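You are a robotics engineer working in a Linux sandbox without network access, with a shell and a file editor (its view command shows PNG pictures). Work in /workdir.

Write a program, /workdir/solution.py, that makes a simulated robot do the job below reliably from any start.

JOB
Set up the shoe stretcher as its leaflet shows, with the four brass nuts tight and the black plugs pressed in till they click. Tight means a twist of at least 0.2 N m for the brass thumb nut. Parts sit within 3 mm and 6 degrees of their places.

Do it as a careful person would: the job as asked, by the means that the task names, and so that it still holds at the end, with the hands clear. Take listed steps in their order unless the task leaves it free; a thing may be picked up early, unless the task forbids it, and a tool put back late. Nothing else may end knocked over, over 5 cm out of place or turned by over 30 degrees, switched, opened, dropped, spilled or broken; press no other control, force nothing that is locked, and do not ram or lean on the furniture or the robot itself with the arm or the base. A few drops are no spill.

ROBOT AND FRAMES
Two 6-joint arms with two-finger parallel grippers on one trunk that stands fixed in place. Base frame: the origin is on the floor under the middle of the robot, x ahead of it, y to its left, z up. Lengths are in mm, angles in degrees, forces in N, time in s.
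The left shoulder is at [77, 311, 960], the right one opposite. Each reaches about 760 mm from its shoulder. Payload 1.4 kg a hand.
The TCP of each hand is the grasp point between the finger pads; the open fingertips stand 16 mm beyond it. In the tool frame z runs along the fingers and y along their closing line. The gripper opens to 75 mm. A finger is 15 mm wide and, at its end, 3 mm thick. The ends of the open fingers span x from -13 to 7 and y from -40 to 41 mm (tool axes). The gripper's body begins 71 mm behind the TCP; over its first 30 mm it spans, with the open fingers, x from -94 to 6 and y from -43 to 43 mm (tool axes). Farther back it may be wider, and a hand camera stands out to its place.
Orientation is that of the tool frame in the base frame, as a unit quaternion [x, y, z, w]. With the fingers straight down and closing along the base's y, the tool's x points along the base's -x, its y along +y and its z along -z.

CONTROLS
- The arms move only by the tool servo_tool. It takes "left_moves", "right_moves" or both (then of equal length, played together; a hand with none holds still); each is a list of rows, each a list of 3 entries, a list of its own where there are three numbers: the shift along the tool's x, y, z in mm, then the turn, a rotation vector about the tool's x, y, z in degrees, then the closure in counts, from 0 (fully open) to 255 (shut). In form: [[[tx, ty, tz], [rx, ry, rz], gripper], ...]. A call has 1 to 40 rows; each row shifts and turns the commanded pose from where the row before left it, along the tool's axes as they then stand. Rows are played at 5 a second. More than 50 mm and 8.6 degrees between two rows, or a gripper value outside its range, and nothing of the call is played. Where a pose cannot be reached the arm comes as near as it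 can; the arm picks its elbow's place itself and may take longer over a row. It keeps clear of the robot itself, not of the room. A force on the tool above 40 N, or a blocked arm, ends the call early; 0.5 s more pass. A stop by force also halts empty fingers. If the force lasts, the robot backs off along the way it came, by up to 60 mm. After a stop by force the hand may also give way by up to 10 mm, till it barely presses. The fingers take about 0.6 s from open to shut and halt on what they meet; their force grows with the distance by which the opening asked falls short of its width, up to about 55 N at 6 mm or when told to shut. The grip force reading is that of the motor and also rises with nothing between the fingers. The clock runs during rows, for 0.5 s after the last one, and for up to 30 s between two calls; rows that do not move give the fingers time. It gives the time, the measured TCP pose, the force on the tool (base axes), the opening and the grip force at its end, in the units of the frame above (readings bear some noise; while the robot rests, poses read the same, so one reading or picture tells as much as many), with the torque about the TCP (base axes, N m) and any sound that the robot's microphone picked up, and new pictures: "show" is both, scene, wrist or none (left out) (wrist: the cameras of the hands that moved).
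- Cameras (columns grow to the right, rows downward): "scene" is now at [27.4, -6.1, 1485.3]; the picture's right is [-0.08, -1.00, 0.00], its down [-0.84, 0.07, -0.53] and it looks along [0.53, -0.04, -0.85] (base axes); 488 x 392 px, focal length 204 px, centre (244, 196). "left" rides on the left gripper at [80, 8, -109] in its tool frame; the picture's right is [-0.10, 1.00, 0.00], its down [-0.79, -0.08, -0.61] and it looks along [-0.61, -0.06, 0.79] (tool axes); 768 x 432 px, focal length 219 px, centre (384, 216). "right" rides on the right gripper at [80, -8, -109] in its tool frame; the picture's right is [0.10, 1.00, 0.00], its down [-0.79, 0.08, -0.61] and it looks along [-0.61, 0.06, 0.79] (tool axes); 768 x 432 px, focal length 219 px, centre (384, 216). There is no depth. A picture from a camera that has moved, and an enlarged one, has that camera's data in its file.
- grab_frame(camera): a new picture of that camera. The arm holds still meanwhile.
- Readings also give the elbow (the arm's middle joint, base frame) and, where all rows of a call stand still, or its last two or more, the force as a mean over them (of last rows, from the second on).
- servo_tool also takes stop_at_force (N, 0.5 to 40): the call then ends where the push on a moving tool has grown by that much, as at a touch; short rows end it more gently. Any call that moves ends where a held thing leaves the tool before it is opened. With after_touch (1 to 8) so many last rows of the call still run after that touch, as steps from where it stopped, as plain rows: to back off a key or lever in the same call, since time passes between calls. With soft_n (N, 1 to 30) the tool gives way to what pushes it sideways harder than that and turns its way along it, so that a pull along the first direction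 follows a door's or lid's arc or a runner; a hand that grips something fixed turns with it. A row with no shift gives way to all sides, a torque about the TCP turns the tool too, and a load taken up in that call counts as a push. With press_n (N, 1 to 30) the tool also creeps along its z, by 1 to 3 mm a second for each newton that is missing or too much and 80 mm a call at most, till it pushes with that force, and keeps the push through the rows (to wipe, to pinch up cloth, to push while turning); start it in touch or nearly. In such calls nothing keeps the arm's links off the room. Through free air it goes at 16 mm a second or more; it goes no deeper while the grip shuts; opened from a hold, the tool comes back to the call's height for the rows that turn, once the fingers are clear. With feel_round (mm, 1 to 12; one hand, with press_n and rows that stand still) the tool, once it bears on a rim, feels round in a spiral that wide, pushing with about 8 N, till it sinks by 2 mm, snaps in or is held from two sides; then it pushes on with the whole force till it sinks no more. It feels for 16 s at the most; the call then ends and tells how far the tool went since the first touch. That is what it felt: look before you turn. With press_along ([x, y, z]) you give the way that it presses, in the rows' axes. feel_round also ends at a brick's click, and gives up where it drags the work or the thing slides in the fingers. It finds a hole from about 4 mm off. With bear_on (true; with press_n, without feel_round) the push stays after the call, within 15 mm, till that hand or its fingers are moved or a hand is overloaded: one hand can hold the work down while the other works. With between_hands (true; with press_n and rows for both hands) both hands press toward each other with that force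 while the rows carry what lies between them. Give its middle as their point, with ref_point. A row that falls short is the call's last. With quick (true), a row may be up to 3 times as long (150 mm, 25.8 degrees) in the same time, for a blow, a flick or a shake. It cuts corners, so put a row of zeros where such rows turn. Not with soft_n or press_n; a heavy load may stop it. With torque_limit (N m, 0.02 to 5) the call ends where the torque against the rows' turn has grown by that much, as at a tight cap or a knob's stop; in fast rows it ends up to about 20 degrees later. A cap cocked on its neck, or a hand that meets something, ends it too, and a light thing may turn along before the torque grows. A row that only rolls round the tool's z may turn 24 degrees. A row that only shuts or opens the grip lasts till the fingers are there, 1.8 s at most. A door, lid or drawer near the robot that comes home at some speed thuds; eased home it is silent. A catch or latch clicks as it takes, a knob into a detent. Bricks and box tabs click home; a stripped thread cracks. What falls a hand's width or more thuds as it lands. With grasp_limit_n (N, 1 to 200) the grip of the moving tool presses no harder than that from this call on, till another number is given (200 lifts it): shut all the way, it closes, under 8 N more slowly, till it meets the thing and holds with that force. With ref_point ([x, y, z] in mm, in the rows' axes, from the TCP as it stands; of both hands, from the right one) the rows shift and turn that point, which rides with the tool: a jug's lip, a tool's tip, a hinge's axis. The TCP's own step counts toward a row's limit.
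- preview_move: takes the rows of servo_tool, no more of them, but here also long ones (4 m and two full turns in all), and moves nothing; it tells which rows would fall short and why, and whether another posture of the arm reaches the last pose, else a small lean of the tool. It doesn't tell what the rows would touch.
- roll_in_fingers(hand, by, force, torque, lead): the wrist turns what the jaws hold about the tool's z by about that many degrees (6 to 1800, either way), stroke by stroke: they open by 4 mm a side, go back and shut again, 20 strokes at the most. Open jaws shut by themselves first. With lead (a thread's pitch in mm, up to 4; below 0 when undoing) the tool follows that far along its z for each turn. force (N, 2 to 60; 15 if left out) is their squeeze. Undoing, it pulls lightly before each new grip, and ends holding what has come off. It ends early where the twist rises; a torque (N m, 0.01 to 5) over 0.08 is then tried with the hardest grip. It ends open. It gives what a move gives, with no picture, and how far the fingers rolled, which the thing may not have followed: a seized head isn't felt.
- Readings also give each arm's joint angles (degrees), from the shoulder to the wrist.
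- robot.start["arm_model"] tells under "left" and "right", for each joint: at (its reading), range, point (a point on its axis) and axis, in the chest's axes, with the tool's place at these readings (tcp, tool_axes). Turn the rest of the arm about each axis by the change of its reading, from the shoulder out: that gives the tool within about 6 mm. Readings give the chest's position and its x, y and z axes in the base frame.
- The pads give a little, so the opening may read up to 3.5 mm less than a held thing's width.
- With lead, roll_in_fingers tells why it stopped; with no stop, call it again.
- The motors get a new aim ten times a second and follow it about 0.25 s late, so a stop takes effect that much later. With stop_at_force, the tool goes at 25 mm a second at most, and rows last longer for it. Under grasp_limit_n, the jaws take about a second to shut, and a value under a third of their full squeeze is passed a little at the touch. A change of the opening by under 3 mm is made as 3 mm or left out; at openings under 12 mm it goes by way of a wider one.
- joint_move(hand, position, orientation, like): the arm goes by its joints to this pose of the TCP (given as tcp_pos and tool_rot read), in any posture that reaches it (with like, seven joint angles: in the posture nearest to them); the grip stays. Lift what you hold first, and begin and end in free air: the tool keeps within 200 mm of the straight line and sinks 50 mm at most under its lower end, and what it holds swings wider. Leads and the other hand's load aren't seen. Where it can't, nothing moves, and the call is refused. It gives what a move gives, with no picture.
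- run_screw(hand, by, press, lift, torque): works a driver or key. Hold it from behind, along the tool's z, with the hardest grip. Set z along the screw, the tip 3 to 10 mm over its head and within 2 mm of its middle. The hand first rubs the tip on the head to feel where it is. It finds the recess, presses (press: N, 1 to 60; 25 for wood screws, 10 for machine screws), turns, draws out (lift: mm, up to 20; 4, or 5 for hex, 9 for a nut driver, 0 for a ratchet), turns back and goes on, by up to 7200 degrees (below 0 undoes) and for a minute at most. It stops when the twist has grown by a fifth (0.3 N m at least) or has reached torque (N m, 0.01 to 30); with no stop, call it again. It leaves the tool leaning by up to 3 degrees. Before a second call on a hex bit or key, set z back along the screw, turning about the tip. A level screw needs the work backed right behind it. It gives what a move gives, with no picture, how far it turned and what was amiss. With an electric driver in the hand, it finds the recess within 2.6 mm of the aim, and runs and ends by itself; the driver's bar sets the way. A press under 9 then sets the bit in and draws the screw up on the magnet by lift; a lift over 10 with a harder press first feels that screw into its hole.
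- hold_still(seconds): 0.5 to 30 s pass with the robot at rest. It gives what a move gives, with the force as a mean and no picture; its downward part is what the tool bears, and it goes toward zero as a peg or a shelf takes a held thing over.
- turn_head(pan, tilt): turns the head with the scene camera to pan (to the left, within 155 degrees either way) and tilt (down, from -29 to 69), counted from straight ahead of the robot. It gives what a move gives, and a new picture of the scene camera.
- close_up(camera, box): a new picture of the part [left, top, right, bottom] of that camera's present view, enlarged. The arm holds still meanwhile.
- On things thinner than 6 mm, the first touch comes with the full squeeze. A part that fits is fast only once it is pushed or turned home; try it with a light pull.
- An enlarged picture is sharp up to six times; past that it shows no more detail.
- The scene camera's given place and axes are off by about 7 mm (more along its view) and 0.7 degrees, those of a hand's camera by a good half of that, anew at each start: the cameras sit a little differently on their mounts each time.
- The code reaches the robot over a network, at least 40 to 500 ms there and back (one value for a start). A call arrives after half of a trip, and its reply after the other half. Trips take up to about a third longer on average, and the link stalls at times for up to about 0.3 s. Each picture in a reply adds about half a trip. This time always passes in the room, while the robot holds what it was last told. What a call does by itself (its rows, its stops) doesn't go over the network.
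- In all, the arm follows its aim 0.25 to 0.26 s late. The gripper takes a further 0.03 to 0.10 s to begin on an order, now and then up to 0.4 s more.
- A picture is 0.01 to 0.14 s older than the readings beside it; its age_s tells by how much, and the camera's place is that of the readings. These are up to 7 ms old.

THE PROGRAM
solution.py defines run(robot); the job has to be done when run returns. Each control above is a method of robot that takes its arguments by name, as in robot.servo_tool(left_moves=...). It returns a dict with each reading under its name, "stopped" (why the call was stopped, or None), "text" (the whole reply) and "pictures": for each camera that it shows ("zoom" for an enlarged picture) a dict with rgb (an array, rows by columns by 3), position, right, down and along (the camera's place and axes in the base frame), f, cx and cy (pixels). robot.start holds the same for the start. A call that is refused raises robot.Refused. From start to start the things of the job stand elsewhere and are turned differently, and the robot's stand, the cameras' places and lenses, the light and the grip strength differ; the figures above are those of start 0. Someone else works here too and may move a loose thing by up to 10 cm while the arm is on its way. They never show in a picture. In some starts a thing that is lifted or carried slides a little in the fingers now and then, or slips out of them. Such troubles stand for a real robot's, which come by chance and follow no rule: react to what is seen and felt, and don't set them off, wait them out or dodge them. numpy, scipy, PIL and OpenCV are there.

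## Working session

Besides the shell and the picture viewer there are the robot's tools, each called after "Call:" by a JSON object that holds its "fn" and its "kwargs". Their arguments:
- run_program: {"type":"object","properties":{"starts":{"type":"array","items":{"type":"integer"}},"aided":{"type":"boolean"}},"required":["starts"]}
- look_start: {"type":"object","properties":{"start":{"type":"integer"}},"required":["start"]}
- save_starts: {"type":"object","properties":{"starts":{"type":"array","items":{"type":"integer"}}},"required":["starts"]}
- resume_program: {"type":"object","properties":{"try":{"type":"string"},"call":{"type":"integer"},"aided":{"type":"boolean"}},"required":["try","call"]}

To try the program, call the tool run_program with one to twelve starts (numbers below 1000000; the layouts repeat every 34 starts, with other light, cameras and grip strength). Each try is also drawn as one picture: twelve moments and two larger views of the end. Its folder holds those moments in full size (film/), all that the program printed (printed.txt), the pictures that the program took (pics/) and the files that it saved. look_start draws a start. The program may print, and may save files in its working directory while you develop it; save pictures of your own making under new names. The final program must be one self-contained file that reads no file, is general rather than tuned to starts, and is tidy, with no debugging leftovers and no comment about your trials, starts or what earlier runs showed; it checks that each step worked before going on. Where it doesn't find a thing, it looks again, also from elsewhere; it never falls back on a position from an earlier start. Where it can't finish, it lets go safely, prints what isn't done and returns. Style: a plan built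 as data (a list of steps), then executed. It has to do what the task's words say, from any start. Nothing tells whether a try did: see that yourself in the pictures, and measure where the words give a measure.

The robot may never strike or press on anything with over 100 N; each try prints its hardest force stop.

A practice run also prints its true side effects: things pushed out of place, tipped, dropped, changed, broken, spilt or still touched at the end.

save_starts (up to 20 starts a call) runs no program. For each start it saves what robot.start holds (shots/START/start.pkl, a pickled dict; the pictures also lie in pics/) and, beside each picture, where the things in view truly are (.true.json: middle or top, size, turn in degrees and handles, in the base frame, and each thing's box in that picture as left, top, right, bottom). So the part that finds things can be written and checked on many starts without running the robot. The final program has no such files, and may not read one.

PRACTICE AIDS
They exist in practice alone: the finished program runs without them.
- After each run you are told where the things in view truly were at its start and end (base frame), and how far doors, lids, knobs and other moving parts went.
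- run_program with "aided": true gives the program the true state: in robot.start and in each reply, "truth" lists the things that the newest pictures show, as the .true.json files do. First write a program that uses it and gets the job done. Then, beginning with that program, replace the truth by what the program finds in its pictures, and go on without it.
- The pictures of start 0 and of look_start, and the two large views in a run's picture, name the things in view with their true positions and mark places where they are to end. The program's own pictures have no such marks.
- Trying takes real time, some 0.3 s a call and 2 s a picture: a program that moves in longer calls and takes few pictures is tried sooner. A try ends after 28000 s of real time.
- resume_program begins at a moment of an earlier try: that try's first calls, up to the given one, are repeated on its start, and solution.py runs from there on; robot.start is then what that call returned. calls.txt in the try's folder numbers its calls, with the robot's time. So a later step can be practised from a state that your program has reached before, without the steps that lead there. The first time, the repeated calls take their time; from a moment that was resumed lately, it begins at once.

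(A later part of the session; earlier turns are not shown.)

```bash
cd /workdir && cat src/f_room.py
```

```text
# ---------------------------------------------------------------- the room

AREA = (-400, -620), (460, 640)
# The part of the table in which things are looked for, in the robot's base frame.
SEARCHED = box((175, 830), (-540, 580), (740,))
# The slab that the robot's trunk stands on, in the robot's base frame.
SLAB_FRONT, SLAB_TOP = 162., 858.
SLAB = Shape([Solid(box((-200, SLAB_FRONT + 2), (-430, 430), (797, SLAB_TOP + 2)), step=100)])


def find_slab(view, camera, robot):
    """Corrects the robot's pose in the world by the slab's front edge, where that stands out against the table."""
    xs, ys = np.arange(-24, 24.5, .5), np.arange(-420, 421, 20.)
    points = at(inv(camera) @ robot, box(SLAB_FRONT + xs, ys, (SLAB_TOP,))).reshape(len(xs), len(ys), 3)
    light = np.log(view.sample(view.pixels(points)).sum(-1) + 20)
    steps = light[2:] - light[:-2]
    clear = steps.max(0) > .35
    if clear.mean() < .5:
        return robot @ shift(6)
    slope, offset = stats.theilslopes(xs[1:-1][steps.argmax(0)][clear], ys[clear], method="joint")[:2]
    return robot @ shift(offset) @ turn("z", -np.degrees(slope))


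def table_plan(view, camera):
    return Plan(view, camera, *AREA, TABLE, [(SLAB, inv(view.given) @ shift(24))])


def survey_table(plan, known):
    """Where the table is, and how tall the unknown things on it can be at most."""
    smooth = cv2.GaussianBlur(np.log(plan.rgb + 8), (0, 0), .6)
    rough = cv2.morphologyEx(smooth, cv2.MORPH_GRADIENT, disc(2)).max(-1)
    plain = plan.valid & (rough < .035 + 2 * np.percentile(rough[plan.valid], 25)) & (plan.colourless > .5)
    own = np.max([polygon(plain.shape, plan.cells(at(pose, solid.points)))
                  for shape, pose in known for solid in shape.solids], 0)
    own = cv2.dilate(own, disc(10)) > 0
    labels = ndimage.label(cv2.morphologyEx(np.uint8(plain | own), cv2.MORPH_OPEN, disc(12)) > own)[0]
    touches = np.bincount(labels[cv2.dilate(np.uint8(own), disc(4)) > 0], minlength=labels.max() + 1)
    touches[0] = 0
    table = polygon(plain.shape, np.argwhere((touches > .12 * touches.sum())[labels]))
    bare = ndimage.binary_dilation((touches > 10)[labels], iterations=15, mask=plain | own)
    strange = 1 - cv2.dilate(np.uint8(bare | own), disc(2))
    standing = cv2.morphologyEx(strange * plan.valid, cv2.MORPH_OPEN, disc(4)) & cv2.erode(table, disc(10))
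    heights, eye = np.full(plain.shape, TABLE, np.float32), ((plan.eye[:2] - plan.low) / CELL)[::-1]
    for z in np.arange(TABLE + 6, 250, 6):
        heights[standing > 0] = z
        k = (plan.eye[2] - TABLE) / (plan.eye[2] - z)
        standing &= cv2.warpAffine(strange, np.c_[k * np.eye(2), (1 - k) * eye], plain.shape[::-1],
                                   flags=cv2.INTER_NEAREST | cv2.WARP_INVERSE_MAP, borderValue=1)
    return table > 0, heights


class Relief:
    """The heights of everything on the table, widened by each of several margins."""

    MARGINS = np.array([0, 1, 2, 3, 4, 6, 8, 11, 15])

    def __init__(self, clutter, things):
        self.heights = cv2.resize(np.int16(10 * clutter), None, fx=CELL, fy=CELL, interpolation=cv2.INTER_NEAREST)
        for shape, pose in things:
            for solid in shape.solids:
                points = at(pose, solid.points)
                cells = points[:, :2] - AREA[0]
                low = np.clip(cells.min(0) - 1, 0, self.heights.shape).astype(int)
                patch = self.heights[low[0]:int(max(cells[:, 0].max(), 0)) + 2, low[1]:int(max(cells[:, 1].max(), 0)) + 2]
                if patch.size:
                    np.maximum(patch, int(10 * points[:, 2].max()), out=patch, where=polygon(patch.shape, cells - low) > 0)
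        layer, layers = self.heights, []
        for margin in range(self.MARGINS[-1] + 1):
            layers += [layer] * (margin in self.MARGINS)
            layer = cv2.dilate(layer, cv2.getStructuringElement((cv2.MORPH_CROSS, cv2.MORPH_RECT)[margin % 2], (3, 3)))
        self.layers = np.stack(layers, -1).reshape(-1, len(layers))

    def cells(self, points):
        i, j = np.moveaxis(np.clip(points[..., :2] - AREA[0] + .5, 0, np.subtract(self.heights.shape, 1)).astype(int), -1, 0)
        return i * self.heights.shape[1] + j

    def room(self, points, need, slack):
        """How many margins each set of points keeps, passing above things by need plus slack times the margin."""
        cells, spare = self.cells(points), 10 * (points[..., 2] - need)
        slack = 10 * np.broadcast_to(slack, spare.shape)
        close = np.nonzero(self.layers[cells, -1] + slack * self.MARGINS[-1] > spare)
        kept = np.full(spare.shape, len(self.MARGINS))
        kept[close] = (self.layers[cells[close]] + slack[close][:, None] * self.MARGINS <= spare[close][:, None]).sum(1)
        return kept.min(-1)


FINGER = np.vstack([np.vstack([piece, Solid(piece, step=step).samples]) for piece, step in zip(finger(1, 0), (5, 12, 16))])
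FINGER = FINGER[np.unique(np.round(FINGER / 2.5), axis=0, return_index=True)[1]]
FINGER = FINGER[FINGER[:, 2] > -57]


def finger_points(gaps):
    return np.concatenate([(FINGER + np.multiply.outer(gaps, (0, .5, 0))[..., None, :]) * (1, side, 1) for side in (1, -1)], -2)


def hand_points(arm):
    """Points on the palm, the camera and the wrist, in the tool's frame."""
    camera = arm.calibration.mount @ shift(z=-11)
    return np.vstack([box(np.linspace(-94, 6.5, 8), np.linspace(-42, 42, 7), (-56,)),
                      box((-94, 6.5), np.linspace(-42, 42, 7), (-86,)),
                      at(camera, box(*[(-13, 0, 13)] * 3)), np.linspace((10, 0, -114), camera[:3, 3] - (15, 0, 0), 6),
                      lathe([(30, -110), (30, -140)], -44, n=8), ball(42, (-44, 0, -166))])


def body_points(arm, frames):
    """Points on the hand without its fingers, and on the forearm."""
    return np.concatenate([at(frames[6], hand_points(arm)), at(frames[3], box((-90, -55), (-32, 0, 32), (35, 75, 115))),
                           at(frames[2], lathe([(42, z) for z in (130, 190, 245, 275)], -ELBOW_OFFSET, n=8))], -2)


def body_room(arm, relief, frames):
    """How many margins the hand keeps without its fingers; the posts are thin enough to need a test of their own."""
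    tops = at(inv(frames[6]), [pin for pin in PINS if pin[2] == POST_TOP])
    palm = (np.abs(tops - PALM.mean(0)) - np.ptp(PALM, axis=0) / 2 - (4, 4, 2)).max(-1).min(-1)
    return np.minimum(relief.room(body_points(arm, frames), 3, 1), np.searchsorted(Relief.MARGINS, palm))


def own_room(arm, q, gap):
    """How many margins the hand keeps from the slab and the shoulder by the readings alone, which the robot goes by."""
    frames = links(arm.sign, q)
    x, _, z = np.moveaxis(np.concatenate([body_points(arm, frames), at(frames[6], finger_points(gap))], -2), -1, 0)
    hand = at(inv(frames[0]) @ frames[6], hand_points(arm))
    shoulder = np.maximum(np.hypot(hand[..., 0], hand[..., 1]) - 62, hand[..., 2] - 70).min(-1)
    return np.searchsorted(Relief.MARGINS, np.minimum(np.maximum(x - SLAB_FRONT, z - SLAB_TOP).min(-1), shoulder) - 1)


def zone(place, radius):
    """A round patch of the table, as high as the tallest part, to be kept clear of."""
    return Shape([Solid(lathe([(radius, TABLE), (radius, TABLE + 36)]), step=100)]), shift(*place[:2])


class Room:
    """What is known of the table and the things on it; robot is the pose of the robot's base frame, plan the newest overview.

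    Bare is where the table has ever been seen free of unknown things; upset are the kinds of part that may have fallen."""

    def __init__(self, robot, arms, plan):
        self.robot, self.arms, self.plan = robot, arms, plan
        self.table = self.clutter = None
        self.bare = np.zeros(plan.valid.shape, bool)
        self.parts, self.lost, self.denied, self.upset = [], [], [], set()

    def bounds(self):
        corners = at(self.robot, SEARCHED)[:, :2]
        return np.maximum(corners.min(0), (-360, -520)), np.minimum(corners.max(0), (440, 520))

    def loose(self, *kinds):
        return [part for part in self.parts if part.kind in kinds and not part.fitted]

    def fitted(self, kind, seat):
        return min((part for part in self.parts if part.kind == kind and part.fitted),
                   key=lambda part: np.linalg.norm(part.pose[:3, 3] - seat[:3, 3]))

    def remoteness(self, part):
        return min(arm.distance(part.middle()) for arm in self.arms)

    def lose(self, part):
        """Forgets where a part is, and keeps the hands over the place where it may be."""
        self.parts.remove(part)
        self.denied.append(part.middle())
        self.lost.append(part.middle())
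        self.upset.add(part.kind)

    def things(self, *without):
        return [(PLATE, np.eye(4)), (FITTINGS, np.eye(4))] + [(part.shape, part.pose) for part in self.parts if part not in without]

    def survey(self):
        self.table, self.clutter = survey_table(self.plan, self.things())
        self.bare |= self.table & (self.clutter <= TABLE)

    def cells(self, points):
        return tuple(np.moveaxis(np.clip((points[..., :2] - AREA[0]) / CELL, 0, np.subtract(self.bare.shape, 1)).astype(int), -1, 0))

    def newcomers(self):
        """The places of unknown things that stand where the table was bare, the largest first."""
        labels, count = ndimage.label(ndimage.binary_opening(self.bare & (self.clutter > TABLE), disc(6)))
        spots = sorted((np.argwhere(labels == label + 1) for label in range(count)), key=len, reverse=True)
        return [AREA[0] + CELL * cells.mean(0) for cells in spots[:3]]

    def relief(self, *without, more=()):
        return Relief(self.clutter, [*self.things(*without), *more, *(zone(place, 150) for place in self.lost), (SLAB, self.robot)])

    def support(self, *without):
        """A test of whether a newly found part lies clear of the known ones and has something to rest on."""
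        def test(part):
            points = at(part.pose, np.vstack([SURFACES[part.kind], part.shape.centre]))
            over = points[:, 2] - relief.heights.ravel()[relief.cells(points)] / 10
            return (over[-1] > 0 and over.min() < 5 and (self.bare[self.cells(part.middle())] or not part.tumbled())
                    and not any(part.overlaps(other) for other in self.parts if other not in without))

        relief = Relief(np.full(self.plan.valid.shape, TABLE), self.things(*without))
        return test

    def inside(self, points):
        """How far points lie inside the table's edge."""
        depth = ndimage.distance_transform_edt(self.table) - ndimage.distance_transform_edt(~self.table)
        return CELL * depth[self.cells(points)]

    def risk(self, kind, poses):
        """A cost for laying a part where it could fall off the table if it slipped."""
        return 3 * ramp(self.inside(at(poses, [SHAPES[kind].centre])[:, 0]) - SHAPES[kind].radius, 90, 20)

    def free_spots(self, relief, radius, count, reach=560):
        """Places on the table with this much space round them, for each arm in turn, the most spacious first."""
        free = self.table & (relief.heights[::int(CELL), ::int(CELL)] <= 10 * TABLE)
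        space, spots = CELL * ndimage.distance_transform_edt(free), []
        x, y = np.meshgrid(*(np.arange(a, b, CELL) for a, b in zip(*AREA)), indexing="ij")
        for reached in [np.hypot(x - arm.shoulder()[0], y - arm.shoulder()[1]) < reach for arm in self.arms] * count:
            k = np.unravel_index((space * reached).argmax(), space.shape)
            if space[k] * reached[k] > radius and len(spots) < count:
                spots.append((x[k], y[k]))
                space[np.hypot(x - x[k], y - y[k]) < 45] = 0
        return spots

    def stops(self, relief, kind):
        """Poses in which a part could be laid down."""
        spots = self.free_spots(relief, 14 + min(SHAPES[kind].radius, 34), 10 if kind == "nut" else 30, 640 if "toe" in kind else 560)
        stops = np.array([resting(kind, x, y, yaw) for x, y in spots
                          for yaw in range(0, 360, 360 if kind == "nut" else 20)]).reshape(-1, 4, 4)
        return stops[relief.room(at(stops, SURFACES[kind]), -.5, 0) >= 7]
```

```bash
cd /workdir && cat src/g_plans.py
```

```text
# ---------------------------------------------------------------- planning grasps and ways

ROOM_COST = np.array([np.inf, 14, 6, 3, 1.6, 1, .5, .25, .1, 0])
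OPENINGS = ((15, .2), (11, .5), (8, 1), (5.5, 2.5))
REGRASP, QUARTER_TURN, HOVER = 2.5, 8., 40.
# How far from a shoulder the fingers can still get behind a part, and how far they can grip one.
REACH, NEAR = 728., 692.
BITE, PAD = (-2, 0, 9), [(4, 0, 13), (-4, 0, 13), (4, 0, 5), (-9, 0, 5)]
TILTS, ROUGH_TILTS = np.arange(-30, 56, 5), (-28, -15, -5, 10, 25, 40, 50, 55)
# Where along a part its sides are gripped, and how far above its underside the fingertips end.
GRIPS = {"heel riser": ((14, 4, 28), (2.5,)), "heel block": ((14, 4, 28), (12, 19)), "instep block": ((10, 2), (3,)),
         "wedge": ((-8, 8), (9, 15)), "inner toe": ((62, 50, 74, 20), (8, 13)), "outer toe": ((45, 56, 34, 18), (8, 13))}


def square_holds(kind):
    """Firm holds on a resting part: x, y, the fingers' heading, their tilts, the tips' height, and a cost."""
    if kind == "nut":
        return [(x, 0, 0, TILTS, low, .4 * (x != 0) + .6 * (low > 4)) for x in (0, -4, 3) for low in (3.5, 6.5)]
    if kind == "plug":
        return [(-6, 0, 180, (-35, -33), 2.2, 0), (-1, 0, 0, (48, 52, 55), 2.2, .5)]
    xs, lows = GRIPS[kind.replace("left ", "").replace("right ", "")]
    solid = SHAPES[kind].solids[0]
    rim, found = solid.samples[(solid.samples[:, 2] < .1) & (np.abs(solid.along[:, 0]) > .7)], []
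    for rank, x in enumerate(xs):
        near = rim[np.abs(rim[:, 0] - x) < 7]
        slope, y = np.mean([np.polyfit(side[:, 0] - x, side[:, 1], 1) for side in (near[near[:, 1] > 0], near[near[:, 1] < 0])], 0)
        found += [(x, y, np.degrees(slope) + back, TILTS, low, .3 * rank + .4 * (low > lows[0]))
                  for back in (0, 180) for low in (lows if x > SHAPES[kind].centre[0] - 30 else [lows[0] + 2])]
    if kind == "wedge":
        found += [(9.5, 0, yaw, TILTS, low, .4 * (low > lows[0]) - .5) for yaw in (90, 270) for low in lows]
    middle = SHAPES[kind].centre
    return [(x - middle[0], y - middle[1], *rest, cost + 3 * ramp(middle[0] - x, 30, 50)) for x, y, *rest, cost in found]


def rough_holds(kind):
    """Holds that only serve to move a part to a better place: as above, and a sideways lean."""
    lowest = {"plug": 2.5, "nut": 3.5}.get(kind) or square_holds(kind)[0][4]
    ends = (0, -5) if kind == "plug" else (0, -5, 5) if kind == "nut" else (0, -7, 7, -14, 14)
    variants = [*product(ends, (0,), (0, 3.5)), *product((0,), (12, -12) if kind == "plug" else (12, -12, 24, -24), (0,))]
    yaws = {"nut": [0], "plug": range(0, 360, 15), "wedge": range(0, 360, 15), "instep block": range(0, 360, 15)}.get(
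        kind, [back + skew for back in (0, 180) for skew in (-24, -12, 0, 12, 24)])
    for yaw, (ahead, aside, higher) in product(yaws, variants):
        skew = min(abs(wrap(2 * yaw)) / 2, 12 + abs(wrap(4 * yaw)) / 4)
        cost = .3 + min(skew / 6, 3) + abs(aside) / 4 + abs(ahead) / 5 + higher / 3.5
        if kind != "instep block" or ahead >= 0 or skew <= 15:
            yield (*(ahead * turn("z", yaw)[:2, 0]), yaw, ROUGH_TILTS, lowest + higher, cost, aside)
    if "heel" in kind:
        yield from ((0, 0, yaw, TILTS, lowest, 7, 0) for yaw in (90, 270))


def turning_holds(points):
    """Holds on a part that lies the wrong way up, across wherever it is narrowest."""
    yaws, top = np.arange(0, 360, 5), points[:, 2].max()
    lengths, widths = np.ptp(at(turn("z", -yaws), points), axis=1).T[:2]
    narrow = (widths < ndimage.minimum_filter(widths, 5, mode="wrap") + .02) & (widths < 66)
    for yaw, length in zip(yaws[narrow], lengths[narrow]):
        for ahead, low in product((0, -.2, .2), {2.5, max(top / 2 - 5, 2.5), max(top - 14, 2.5)}):
            yield (*(ahead * min(length, 70) * turn("z", yaw)[:2, 0]), yaw, (-35, -25, -10, 10, 25, 40, 52), low, 3 * abs(ahead), 0)


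class Grasps:
    """The poses of the tool in a part's frame that grip it as it lies; a firm one is square enough to fit the part with."""

    def __init__(self, kind, tip=np.eye(4)):
        lying, rows = RESTING[kind] @ tip, []
        points = at(lying, SURFACES[kind])
        if lean(tip) > 1:
            holds = [(*hold, False) for hold in turning_holds(points)]
        else:
            holds = [(*hold, 0, True) for hold in square_holds(kind)] + [(*hold, False) for hold in rough_holds(kind)]
        for x, y, yaw, tilts, low, cost, aside, firm in holds:
            place = shift(x, y) @ turn("z", yaw)
            local, rough = at(inv(place), points), not firm and kind != "plug"
            across = local[np.abs(local[:, 0]) < 35, 1]
            width = np.ptp(across) + 10 * np.radians(abs(aside)) * (kind != "plug")
            for hand in turn("x", aside) @ hand_pose(0, np.array(tilts)):
                lowest = at(hand, box((-5, 6.5), (-width / 2 - 8, width / 2 + 8), (16,)))[:, 2].min()
                bite = at(hand, BITE)
                pose = place @ shift(-bite[0], (across.min() + across.max()) / 2 - bite[1], low - lowest) @ hand
                grasp = inv(lying) @ pose
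                # The part slips away if it is much wider elsewhere than between the pads.
                pads = at(grasp, PAD) + np.multiply.outer((0, -3, 3), (inv(lying) @ place)[:3, 0])[:, None]
                chords = SHAPES[kind].solids[0].chords(pads, grasp[:3, 1]).max(1)
                slips = chords[0] < width - 5 if lean(tip) > 1 else ramp(chords.max() - chords[0], 1.2, 2.2) * rough
                # The wedge is squeezed out of fingers that point toward its wide end.
                slips = max(slips, ramp(-grasp[0, 2], .46, .67) * (kind == "wedge"))
                if at(pose, (0, 0, 16))[2] < points[:, 2].max() - 5:
                    rows.append((grasp, width, cost + 15 * slips, firm))
        self.pose, self.width, self.cost, self.firm = (np.array(column) for column in zip(*rows))


SURFACES = {kind: np.vstack([np.vstack([solid.points, solid.samples[::3], solid.centre]) for solid in shape.solids])
            for kind, shape in SHAPES.items()}
GRASPS = {kind: Grasps(kind) for kind in NEEDED}


def catches(kind, seat):
    """The heights above its seat at which a part can catch on a pin or on the edge of a hole."""
    if kind == "plug":
        return [9.1]
    if "toe" in kind:
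        return [PIN_TOP, PIN_TOP - 6]
    return [top - seat[2, 3] for top in (POST_TOP, 46, DOWEL_TOP)[:1 if kind == "nut" else 3]]


def spins(kind, seated):
    """The turns about its own axis that leave a part as it is, as far as a grasp goes."""
    return turn("z", np.arange(0, 360, 15. if seated else 10.) if kind == "nut" or kind == "plug" and seated else np.zeros(1))


def assess(arm, relief, tools, width, rise=HOVER):
    """What it costs to come straight down to each tool pose, and how wide the fingers should be there."""
    cost, gap = np.full(tools.shape[:-2], np.inf), np.zeros(tools.shape[:-2])
    q = arm.calibration.joints(tools)
    ok = within(q) & (tools[..., 2, 2] < -.2)
    above = q.copy()
    above[ok] = arm.calibration.joints(shift(z=rise) @ tools[ok])
    ok &= within(above)
    width = np.broadcast_to(width, ok.shape)
    for k in np.array_split(np.argwhere(ok), ok.sum() // 1000 + 1):
        k = tuple(k.T)
        frames = arm.calibration.frames(q[k])
        body = ROOM_COST[body_room(arm, relief, frames)]
        reach = np.linalg.norm(finger_points(0.)[:, ::2], axis=1)
        gaps = np.minimum([width[k] + more for more, _ in OPENINGS], 75)
        fingers = [ROOM_COST[relief.room(at(frames[6], finger_points(wide)), 1 + reach / 50, ramp(reach, 40, 200))]
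                   + extra + 3 * ramp(wide - width[k], more, 0) + np.where(wide < width[k] + 2, np.inf, 0)
                   for wide, (more, extra) in zip(gaps, OPENINGS)]
        limits = np.minimum(np.minimum(q[k], above[k]) - LOWEST, HIGHEST - np.maximum(q[k], above[k]))
        cramped = 2 * ramp(limits[:, 2:], 14, 3).max(1) + 3 * ramp(np.minimum(q[k], above[k])[:, 2], 50, 32)
        steep = (np.degrees(np.arccos(np.clip(-frames[6][:, 2, 2], -1, 1))) / 55) ** 2 + .3 * frames[6][:, 2, 0].clip(0)
        gap[k] = np.take_along_axis(gaps, np.argmin(fingers, 0)[None], 0)[0]
        own = ROOM_COST[own_room(arm, q[k] + lag(arm.sign, q[k], np.tanh(2 * (q[k] - above[k]))), gap[k])]
        cost[k] = np.maximum(body + np.min(fingers, 0), own) + cramped + steep
    for failed in arm.shunned:
        like = (tools[..., :3, :3] * failed[:3, :3]).sum((-1, -2)) > 1 + 2 * np.cos(np.radians(20))
        cost += 3 * (like & (np.linalg.norm((tools - failed)[..., :3, 3], axis=-1) < 25))
    return cost, gap


def best_spin(arm, relief, kind, poses, grasps, widths, seated=False):
    """For each pose of a part and each grasp: the cost, the tool's pose and the opening."""
    tools = poses[:, None, None] @ spins(kind, seated)[:, None] @ grasps
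    if seated:
        cost, gap = assess(arm, relief, shift(z=4 * (kind == "plug")) @ tools, widths, max(HOVER, catches(kind, poses[0])[0] + 25))
    else:
        cost, gap = assess(arm, relief, tools, widths)
    i, j = np.indices((len(poses), len(grasps)))
    k = cost.argmin(1)
    return cost[i, k, j], tools[i, k, j], gap[i, k, j]


def grip_costs(room, relief, part):
    """What it costs to take a part where it lies, by arm and grasp."""
    grasps = GRASPS[part.kind]
    return np.array([best_spin(arm, relief, part.kind, part.pose[None], inv(part.tip) @ grasps.pose, grasps.width)[0][0]
                     for arm in room.arms]) + grasps.cost


def stop_costs(room, relief, kind, stops):
    """What it costs to leave a part at each of these stops and take it firmly later."""
    grasps = GRASPS[kind]
    k = grasps.firm & (grasps.cost < .3)
    costs = [best_spin(arm, relief, kind, stops, grasps.pose[k], grasps.width[k])[0] for arm in room.arms]
    return np.min(costs, (0, 2)) + room.risk(kind, stops)


class Route:
    """The cheapest way of a part to its goal: which hand takes it how, and where it may be set down on the way.

    The goal is a seat, or several places on the table. Reluctance is an added cost for each arm."""

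    def __init__(self, room, relief, part, goal, reluctance=(0, 0)):
        kind, grasps = part.kind, GRASPS[part.kind]
        holds = inv(part.tip) @ grasps.pose

        def costs(poses, wanted, holds=grasps.pose, seated=False):
            """By arm, pose and grasp."""
            table = np.full((len(room.arms), len(poses), len(grasps.cost)), np.inf)
            for arm, row, k in zip(room.arms, table, np.broadcast_to(wanted, table.shape[::2])):
                if k.any():
                    row[:, k] = best_spin(arm, relief, kind, poses, holds[k], grasps.width[k], seated)[0]
            return table

        def cheapest(table, count):
            return np.isfinite(table) & (table <= np.sort(table, None)[count])

        def laying():
            return (costs(shift(z=3) @ self.stops, cheapest(take, 30), holds) + self.rest[:, None]).min(1, initial=np.inf)

        take = grip_costs(room, relief, part) + np.array(reluctance)[:, None]
        if goal.ndim == 3:
            self.stops, self.rest = goal, stop_costs(room, relief, kind, goal)
            total = take + laying()
        else:
            self.stops, self.rest = np.zeros((0, 4, 4)), np.zeros(0)
            fit = costs(goal[None], grasps.firm, seated=True)[:, 0] + grasps.cost
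            total = take + (fit if lean(part.tip) < 1 else np.inf)
        if goal.ndim == 2 and total.min() > 3 + REGRASP and np.isfinite(take).any():
            stops = room.stops(relief, kind)
            toll = REGRASP + room.risk(kind, stops)
            rest = (costs(stops, cheapest(fit, 7)) + grasps.cost + fit[:, None]).min((0, 2)) + toll
            best = np.argsort(rest)[:40]
            self.stops, self.rest = stops[best], rest[best]
            total = np.minimum(total, take + laying())
            for stride, enough in ((len(stops) // 45 * 2 + 1, 6 + 2 * REGRASP), (1, 25)):
                if total.min() > enough:
                    k = np.r_[best[:15], np.arange(len(stops))[::stride]]
                    self.stops, self.rest = stops[k], rest[k]
                    legs = costs(self.stops, grasps.cost < .4)
                    for _ in range(2):
                        onward = (legs + self.rest[:, None]).min(1, keepdims=True, initial=np.inf)
                        self.rest = np.minimum(self.rest, (legs + onward).min((0, 2)) + toll[k])
                    total = np.minimum(total, take + laying())
        a, g = np.unravel_index(total.argmin(), total.shape)
        self.cost, self.arm, self.grasp, self.width = total[a, g], room.arms[a], holds[g], grasps.width[g]
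        self.firm, self.take = grasps.firm[g] and lean(part.tip) < 1, take.min()
        _, self.tool, self.gap = (x[0, 0] for x in best_spin(self.arm, relief, kind, part.pose[None], holds[g, None], self.width))


def releases(arm, kind, grasp, width):
    """With each of DOWNS pointing down: what it costs to let go of a part, and how high over the table it then is."""
    hand = at(grasp, np.vstack([finger_points(width + OPENINGS[2][0]), hand_points(arm)]))
    height = np.maximum((hand @ DOWNS.T).max(0) + 6 - (SHAPES[kind].points @ DOWNS.T).max(0), 3)
    aside, ahead = (DOWNS @ grasp[:3, 1:3]).T
    cost = QUARTER_TURN * LIES[kind].turns + (height + LIES[kind].drop) / 6 + 2 * np.abs(aside)
    return np.where(ahead > .3, cost, np.inf), height


class Turn:
    """The cheapest way to take a part that lies the wrong way up, so that it can be let go nearer to its proper side."""

    firm, stops, rest, take = False, (), 0., np.inf

    def __init__(self, room, relief, part, reluctance):
        grasps = Grasps(part.kind, part.tip)
        tools = part.pose @ grasps.pose
        costs, gaps = np.swapaxes([assess(arm, relief, tools, grasps.width) for arm in room.arms], 0, 1)
        costs += grasps.cost + np.array(reluctance)[:, None]
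        for g in np.flatnonzero(np.isfinite(costs).any(0)):
            costs[:, g] += releases(room.arms[0], part.kind, grasps.pose[g], grasps.width[g])[0].min() - QUARTER_TURN
        a, g = np.unravel_index(costs.argmin(), costs.shape)
        self.cost, self.arm, self.tool, self.gap = costs[a, g], room.arms[a], tools[g], gaps[a, g]
        self.grasp, self.width = grasps.pose[g], grasps.width[g]


def tips_on(point, tilts):
    """Tool poses that set the lowest edge of the shut fingertips on a point."""
    hands = hand_pose(np.arange(0, 360, 15.)[:, None], np.array(tilts, float)).reshape(-1, 4, 4)
    tips = 16 * hands[:, :3, 2] + (2 + 2 * ramp(-hands[:, 2, :1], .25, .55)) * hands[:, :3, 0]
    tips[:, 2] = at(hands, [(-2.8, 0, 16), (5, 0, 16)])[..., 2].min(1)
    return shift(*(point - tips).T) @ hands


class Drag:
    """The cheapest way to slide a part toward a place where it can be gripped, with a finger over its edge or in a hole."""

    COST, SHUT = 9., -3.
    WAYS = (turn("z", np.arange(0, 360, 15.))[:, None, :3, 0] * np.array([25, 45, 70, 100, 140, 190])[:, None]).reshape(-1, 3)

    def __init__(self, room, relief, part, reluctance=(0, 0)):
        self.cost, self.arm, self.gap = np.inf, room.arms[0], 0.
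        contacts = [*self.over_edge(part), *self.in_holes(part)]
        tools, pulls, places, costs, strokes = (np.concatenate(column) for column in zip(*contacts))
        ways, grasps, levers = self.free_ways(room, relief, part), GRASPS[part.kind], places - part.middle()
        k = grasps.cost < 4
        ends = shift(*ways.T) @ part.pose @ inv(part.tip)
        onward = np.min([(best_spin(arm, relief, part.kind, ends, grasps.pose[k], grasps.width[k])[0] + grasps.cost[k]).min(1)
                         for arm in room.arms], 0) + np.linalg.norm(ways, axis=1) / 40 + self.COST
        for arm, added in zip(room.arms, reluctance):
            first = assess(arm, relief, tools, self.SHUT, 25)[0] + costs
            for rest, way in sorted(zip(onward + added, ways), key=lambda pair: pair[0]):
                askew = 1 - pulls @ unit(way)
                askew = np.where(askew < .2, 10 * askew + np.abs(np.cross(levers, unit(way))[:, 2]) / 5, np.inf)
                easy = np.argsort(first + askew)[:12]
                if rest + (first + askew).min() < self.cost:
                    path = shift(*np.linspace(0 * way, way, 9).T)[:, None] @ tools[easy]
                    cost = rest + (askew + costs)[easy] + assess(arm, relief, path, self.SHUT, 25)[0].max(0)
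                    if cost.min() < self.cost:
                        best = easy[cost.argmin()]
                        self.cost, self.arm, self.tool = cost.min(), arm, tools[best]
                        self.way = unit(way) * min(np.linalg.norm(way), strokes[best])

    @staticmethod
    def over_edge(part):
        """Tool poses with a finger's back on the part; how each pulls, where it touches, its cost and its longest stroke.

        A flat finger only rolls a plug, and must stop before its tip gets over it."""
        points = at(part.pose, SURFACES[part.kind])
        for side, (x, y, z) in product((1, -1), ((-4, 5.3, 4), (-1, 3.7, 11))):
            hands = hand_pose(np.arange(0, 360, 7.5)[:, None], np.arange(14, 72, 4.)).reshape(-1, 4, 4) @ turn("z", 90 * side)
            faces = at(hands, [(0, -.98 * side, .19)])[:, 0]
            depth = faces @ points.T
            touching = ramp(depth - depth.min(1, keepdims=True), 2.5, 0)
            touched = touching @ points / touching.sum(1, keepdims=True)
            touched += faces * (depth.min(1) - (touched * faces).sum(1))[:, None]
            flat = ramp(180 - lean(hands), 55, 70)
            strokes = np.where((flat > .3) & (part.kind == "plug"), 2 * (17 - z), np.inf)
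            yield shift(*touched.T) @ hands @ shift(-x, y * side, -z), unit(faces * (1, 1, 0)), touched, 4 * flat + (z - 4) / 2, strokes

    @staticmethod
    def in_holes(part):
        """The same with a corner of the fingertips in one of the part's holes."""
        tips = finger_points(0.)[finger_points(0.)[:, 2] > 14]
        for (x, y, radius), roll in product(part.shape.holes, (0, 35, -35, 65, -65)):
            if radius > 4 and not part.tumbled():
                hands = hand_pose(np.arange(0, 360, 7.5)[:, None], np.arange(28, 66, 6.)).reshape(-1, 4, 4) @ turn("z", roll)
                corners = at(hands, tips)
                corners = corners[np.arange(len(hands)), corners[..., 2].argmin(1)]
                mouth, pulls = at(part.pose, (x, y, part.shape.top(x) - 1)), -unit(hands[:, :3, 2] * (1, 1, 0))
                foot = ((at(part.pose, part.shape.points) - mouth) @ pulls.T).max(0)
                costs = 2 + 3 * ramp(foot, 25, 8) + 3 * (abs(roll) > 50)
                yield shift(*(mouth - 1.5 * pulls - corners).T) @ hands, pulls, mouth + 0 * pulls, costs, 70 + 0 * foot

    def free_ways(self, room, relief, part):
        points = at(part.pose, SURFACES[part.kind])
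        points = points - 2 * unit(points - part.middle()) + np.linspace(0, 1, 12)[:, None, None, None] * self.WAYS[:, None]
        overlaps = (relief.heights.ravel()[relief.cells(points)] > 10 * TABLE + 20).sum(-1)
        safe = room.inside(part.middle() + self.WAYS) >= min(room.inside(part.middle()) - 4, 40)
        return self.WAYS[(overlaps <= overlaps[0]).all(0) & (overlaps[-1] == 0) & safe]


class Rake:
    """A sweep with the straight side of a toe half, held so, that brings a far part toward an arm.

    The toe half follows path, turned inward as far as the arm allows; met are the loose parts in its way."""

    def __init__(self, room, part, toe, grasp):
        arm, relief = min(room.arms, key=lambda arm: arm.distance(part.middle())), room.relief(*room.loose(*NEEDED))
        front = toe.shape.points[toe.shape.points[:, 0] > 100]
        edge = max(front[:, 1], key=abs)
        side, body = np.sign(edge), at(part.pose, SURFACES[part.kind]) - part.middle() * (1, 1, 0)
        place, steps, angles = part.middle() * (1, 1, 0), [], np.arange(4, 45, 2.)
        while not steps or arm.distance(place) > NEAR - 22 and len(steps) < 48:
            facings = shift(*place) @ turn("z", arm.bearing(place) + side * angles)
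            along, across = np.moveaxis(body @ facings[:, :3, :2] * (1, side), -1, 0)
            poses = facings @ shift(.4 * along.max(1) + 18 - front[:, 0].max(), side * across.min(1) - edge, TABLE + 2)
            k = (assess(arm, relief, poses @ grasp, 30.)[0] - angles / 4).argmin()
            steps += [(poses[k] @ shift(y=-9 * side), place)] * (not steps) + [(poses[k], place)]
            place, angles = at(facings[k], (0, 5 * side, 0)), angles[k] + np.arange(-1, 3.)
        path, places = (np.array(column) for column in zip(*steps))
        swept = np.concatenate([at(path, SURFACES[toe.kind]), body + places[:, None] + (0, 0, 2),
                                at(path @ grasp, np.vstack([hand_points(arm), finger_points(30.)]))], 1)
        others = [other for other in room.loose(*NEEDED) if other not in (part, toe)]
        met = np.array([np.linalg.norm(swept - other.middle(), axis=2).min(1) < other.shape.radius + 10 for other in others])
        met = np.maximum.accumulate(met.reshape(-1, len(path)), 1)
        cost = assess(arm, relief, path @ grasp, 30.)[0] + ROOM_COST[relief.room(swept, 0, 0)]
        cost = np.maximum.accumulate(cost) + 4 * met.sum(0) + np.arange(len(path)) / 10
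        left = np.array([arm.distance(place) for place in places])
        enough = (left < (REACH if left[0] > REACH else NEAR) - 9) & (room.inside(places) > 30)
        cost += np.where(enough, np.maximum(left - NEAR + 20, 0) / 3, np.inf)
        last = cost.argmin()
        self.cost, self.arm, self.toe, self.path = cost[last], arm, toe, path[:last + 1]
        self.way, self.met = places[last] - places[0], [other for other, hit in zip(others, met[:, last]) if hit]


def best_rake(room, part):
    """The cheapest rake, with what it takes to fetch its toe half by the heel; None if there is none."""
    rakes = [Rake(room, part, toe, grasp) for toe in room.loose(*(kind for kind in NEEDED if "toe" in kind and kind != part.kind))
             for grasp in GRASPS[toe.kind].pose[GRASPS[toe.kind].firm] if grasp[0, 2] > .74 and at(grasp, BITE)[0] < 40]
    best, least = None, np.inf
    for rake in sorted(rakes, key=lambda rake: rake.cost):
        if rake.cost + 5 < least:
            cost = rake.cost + Route(room, room.relief(rake.toe, *rake.met), rake.toe, rake.path[0]).cost
            best, least = (rake, cost) if cost < least else (best, least)
    return best


def best_move(room, relief, part, goal, reluctance=(0, 0)):
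    route = Turn(room, relief, part, reluctance) if part.tumbled() else Route(room, relief, part, goal, reluctance)
    if route.take < 6 or route.cost < Drag.COST + 4 + 4 * (part.kind == "plug") or rise(part.kind, part.pose @ inv(part.tip)) > 1:
        return route
    return min(route, Drag(room, relief, part, reluctance), key=lambda move: move.cost)


def in_the_way(room, part, seat, cost):
    """The loose parts without which a part could be brought to its seat for clearly less than this cost."""
    def distance(other):
        return np.linalg.norm(other.middle() - part.middle()) - other.shape.radius

    def cost_without(others):
        return best_move(room, room.relief(part, *others), part, seat).cost

    near = [other for other in room.loose(*NEEDED) if other is not part and distance(other) < 200]
    least = cost_without(near)
    if not least < cost - 6:
        return []
    for other in sorted(near, key=distance, reverse=True):
        if len(near) > 1 and cost_without(set(near) - {other}) < least + 2.5:
            near.remove(other)
    return near


def hand_room(arm, relief, q, gap, held):
    """The margins that the hand, and the points that it holds, keep on their way at these joint angles."""
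    frames = arm.calibration.frames(q)
    fingers = relief.room(at(frames[6], np.vstack([finger_points(gap), held])), 3, 1)
    return np.where(within(q, 1), np.min([fingers, body_room(arm, relief, frames), own_room(arm, q, gap)], 0), -1)


def plan_way(arm, relief, end, gap, held):
    """Joint angles from where the arm stands to end: straight up, low over or round whatever is between, and straight down."""
    def climb(q):
        tool = arm.calibration.frames(q)[6]
        path = arm.calibration.joints(shift(z=np.arange(0, 170, 10.)) @ tool)
        path += q - path[0] if within(path[0], -5) else 0
        path[0] = q
        room = np.minimum(hand_room(arm, relief, np.nan_to_num(path), gap, held), len(Relief.MARGINS))
        room[1:][np.cumsum(~within(path[1:], 1)) > 0] = -2
        return path[:room.argmax() + 1], max(room.max(), 0)

    def drawn_in(q, radius):
        tool = arm.calibration.frames(q)[6]
        inward = (arm.shoulder() - tool[:3, 3]) * (1, 1, 0)
        nearer = arm.calibration.joints(shift(*inward * max(1 - radius / np.linalg.norm(inward), 0)) @ tool)
        return nearer if within(nearer, 5) else q

    def cross(corners, spare):
        """The way through these corners, lifted by the shoulder where it has to be, and its greatest height."""
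        lifts = np.arange(0, 60, 2.)[:, None] * (0, -1, 0, 0, 0, 0)
        path = np.vstack([corners[:1], *(arm.swing_path(a, b, 15) for a, b in zip(corners, corners[1:]))])
        way = np.arange(len(path))
        wanted = np.minimum(np.minimum(first + way // 2, last + way[::-1] // 2), len(Relief.MARGINS)) - spare
        clear = np.array([hand_room(arm, relief, q + lifts, gap, held) for q in path]) >= wanted[:, None]
        lift = np.where(clear.any(1), clear.argmax(1), np.inf)
        lift = (lift[:, None] - np.maximum(np.abs(way[:, None] - way) - 1, 0)).max(0)
        if not (np.isfinite(lift).all() and clear[way, lift.astype(int)].all()):
            return None, np.inf
        path = path + lifts[lift.astype(int)]
        return path, arm.calibration.frames(path)[6][:, 2, 3].max()

    (up, first), (down, last) = climb(arm.q), climb(end)
    ends = np.array([up[-1], down[-1]])
    low = max(arm.calibration.frames(ends)[6][:, 2, 3].max() + 20, 125)
    detours = [[], *([drawn_in(q, radius) for q in ends] for radius in (500, 420, 340)), [np.r_[q[0], PARKED[1:4], q[4:]] for q in ends]]
    for spare in (0, 2, 4, 9):
        over, least = None, np.inf
        for detour in detours:
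            path, height = cross(np.array([ends[0], *detour, ends[1]]), spare) if least > low else (None, np.inf)
            if height < least - 15:
                over, least = path, height
        if over is not None:
            return np.vstack([up[1:][::-2][::-1], arm.swing_path(up[-1], over[0]), over[1:][::-2][::-1],
                              arm.swing_path(over[-1], down[-1]), down[:-1][::2][::-1]])
    raise Trouble("no way for the hand was found")
```

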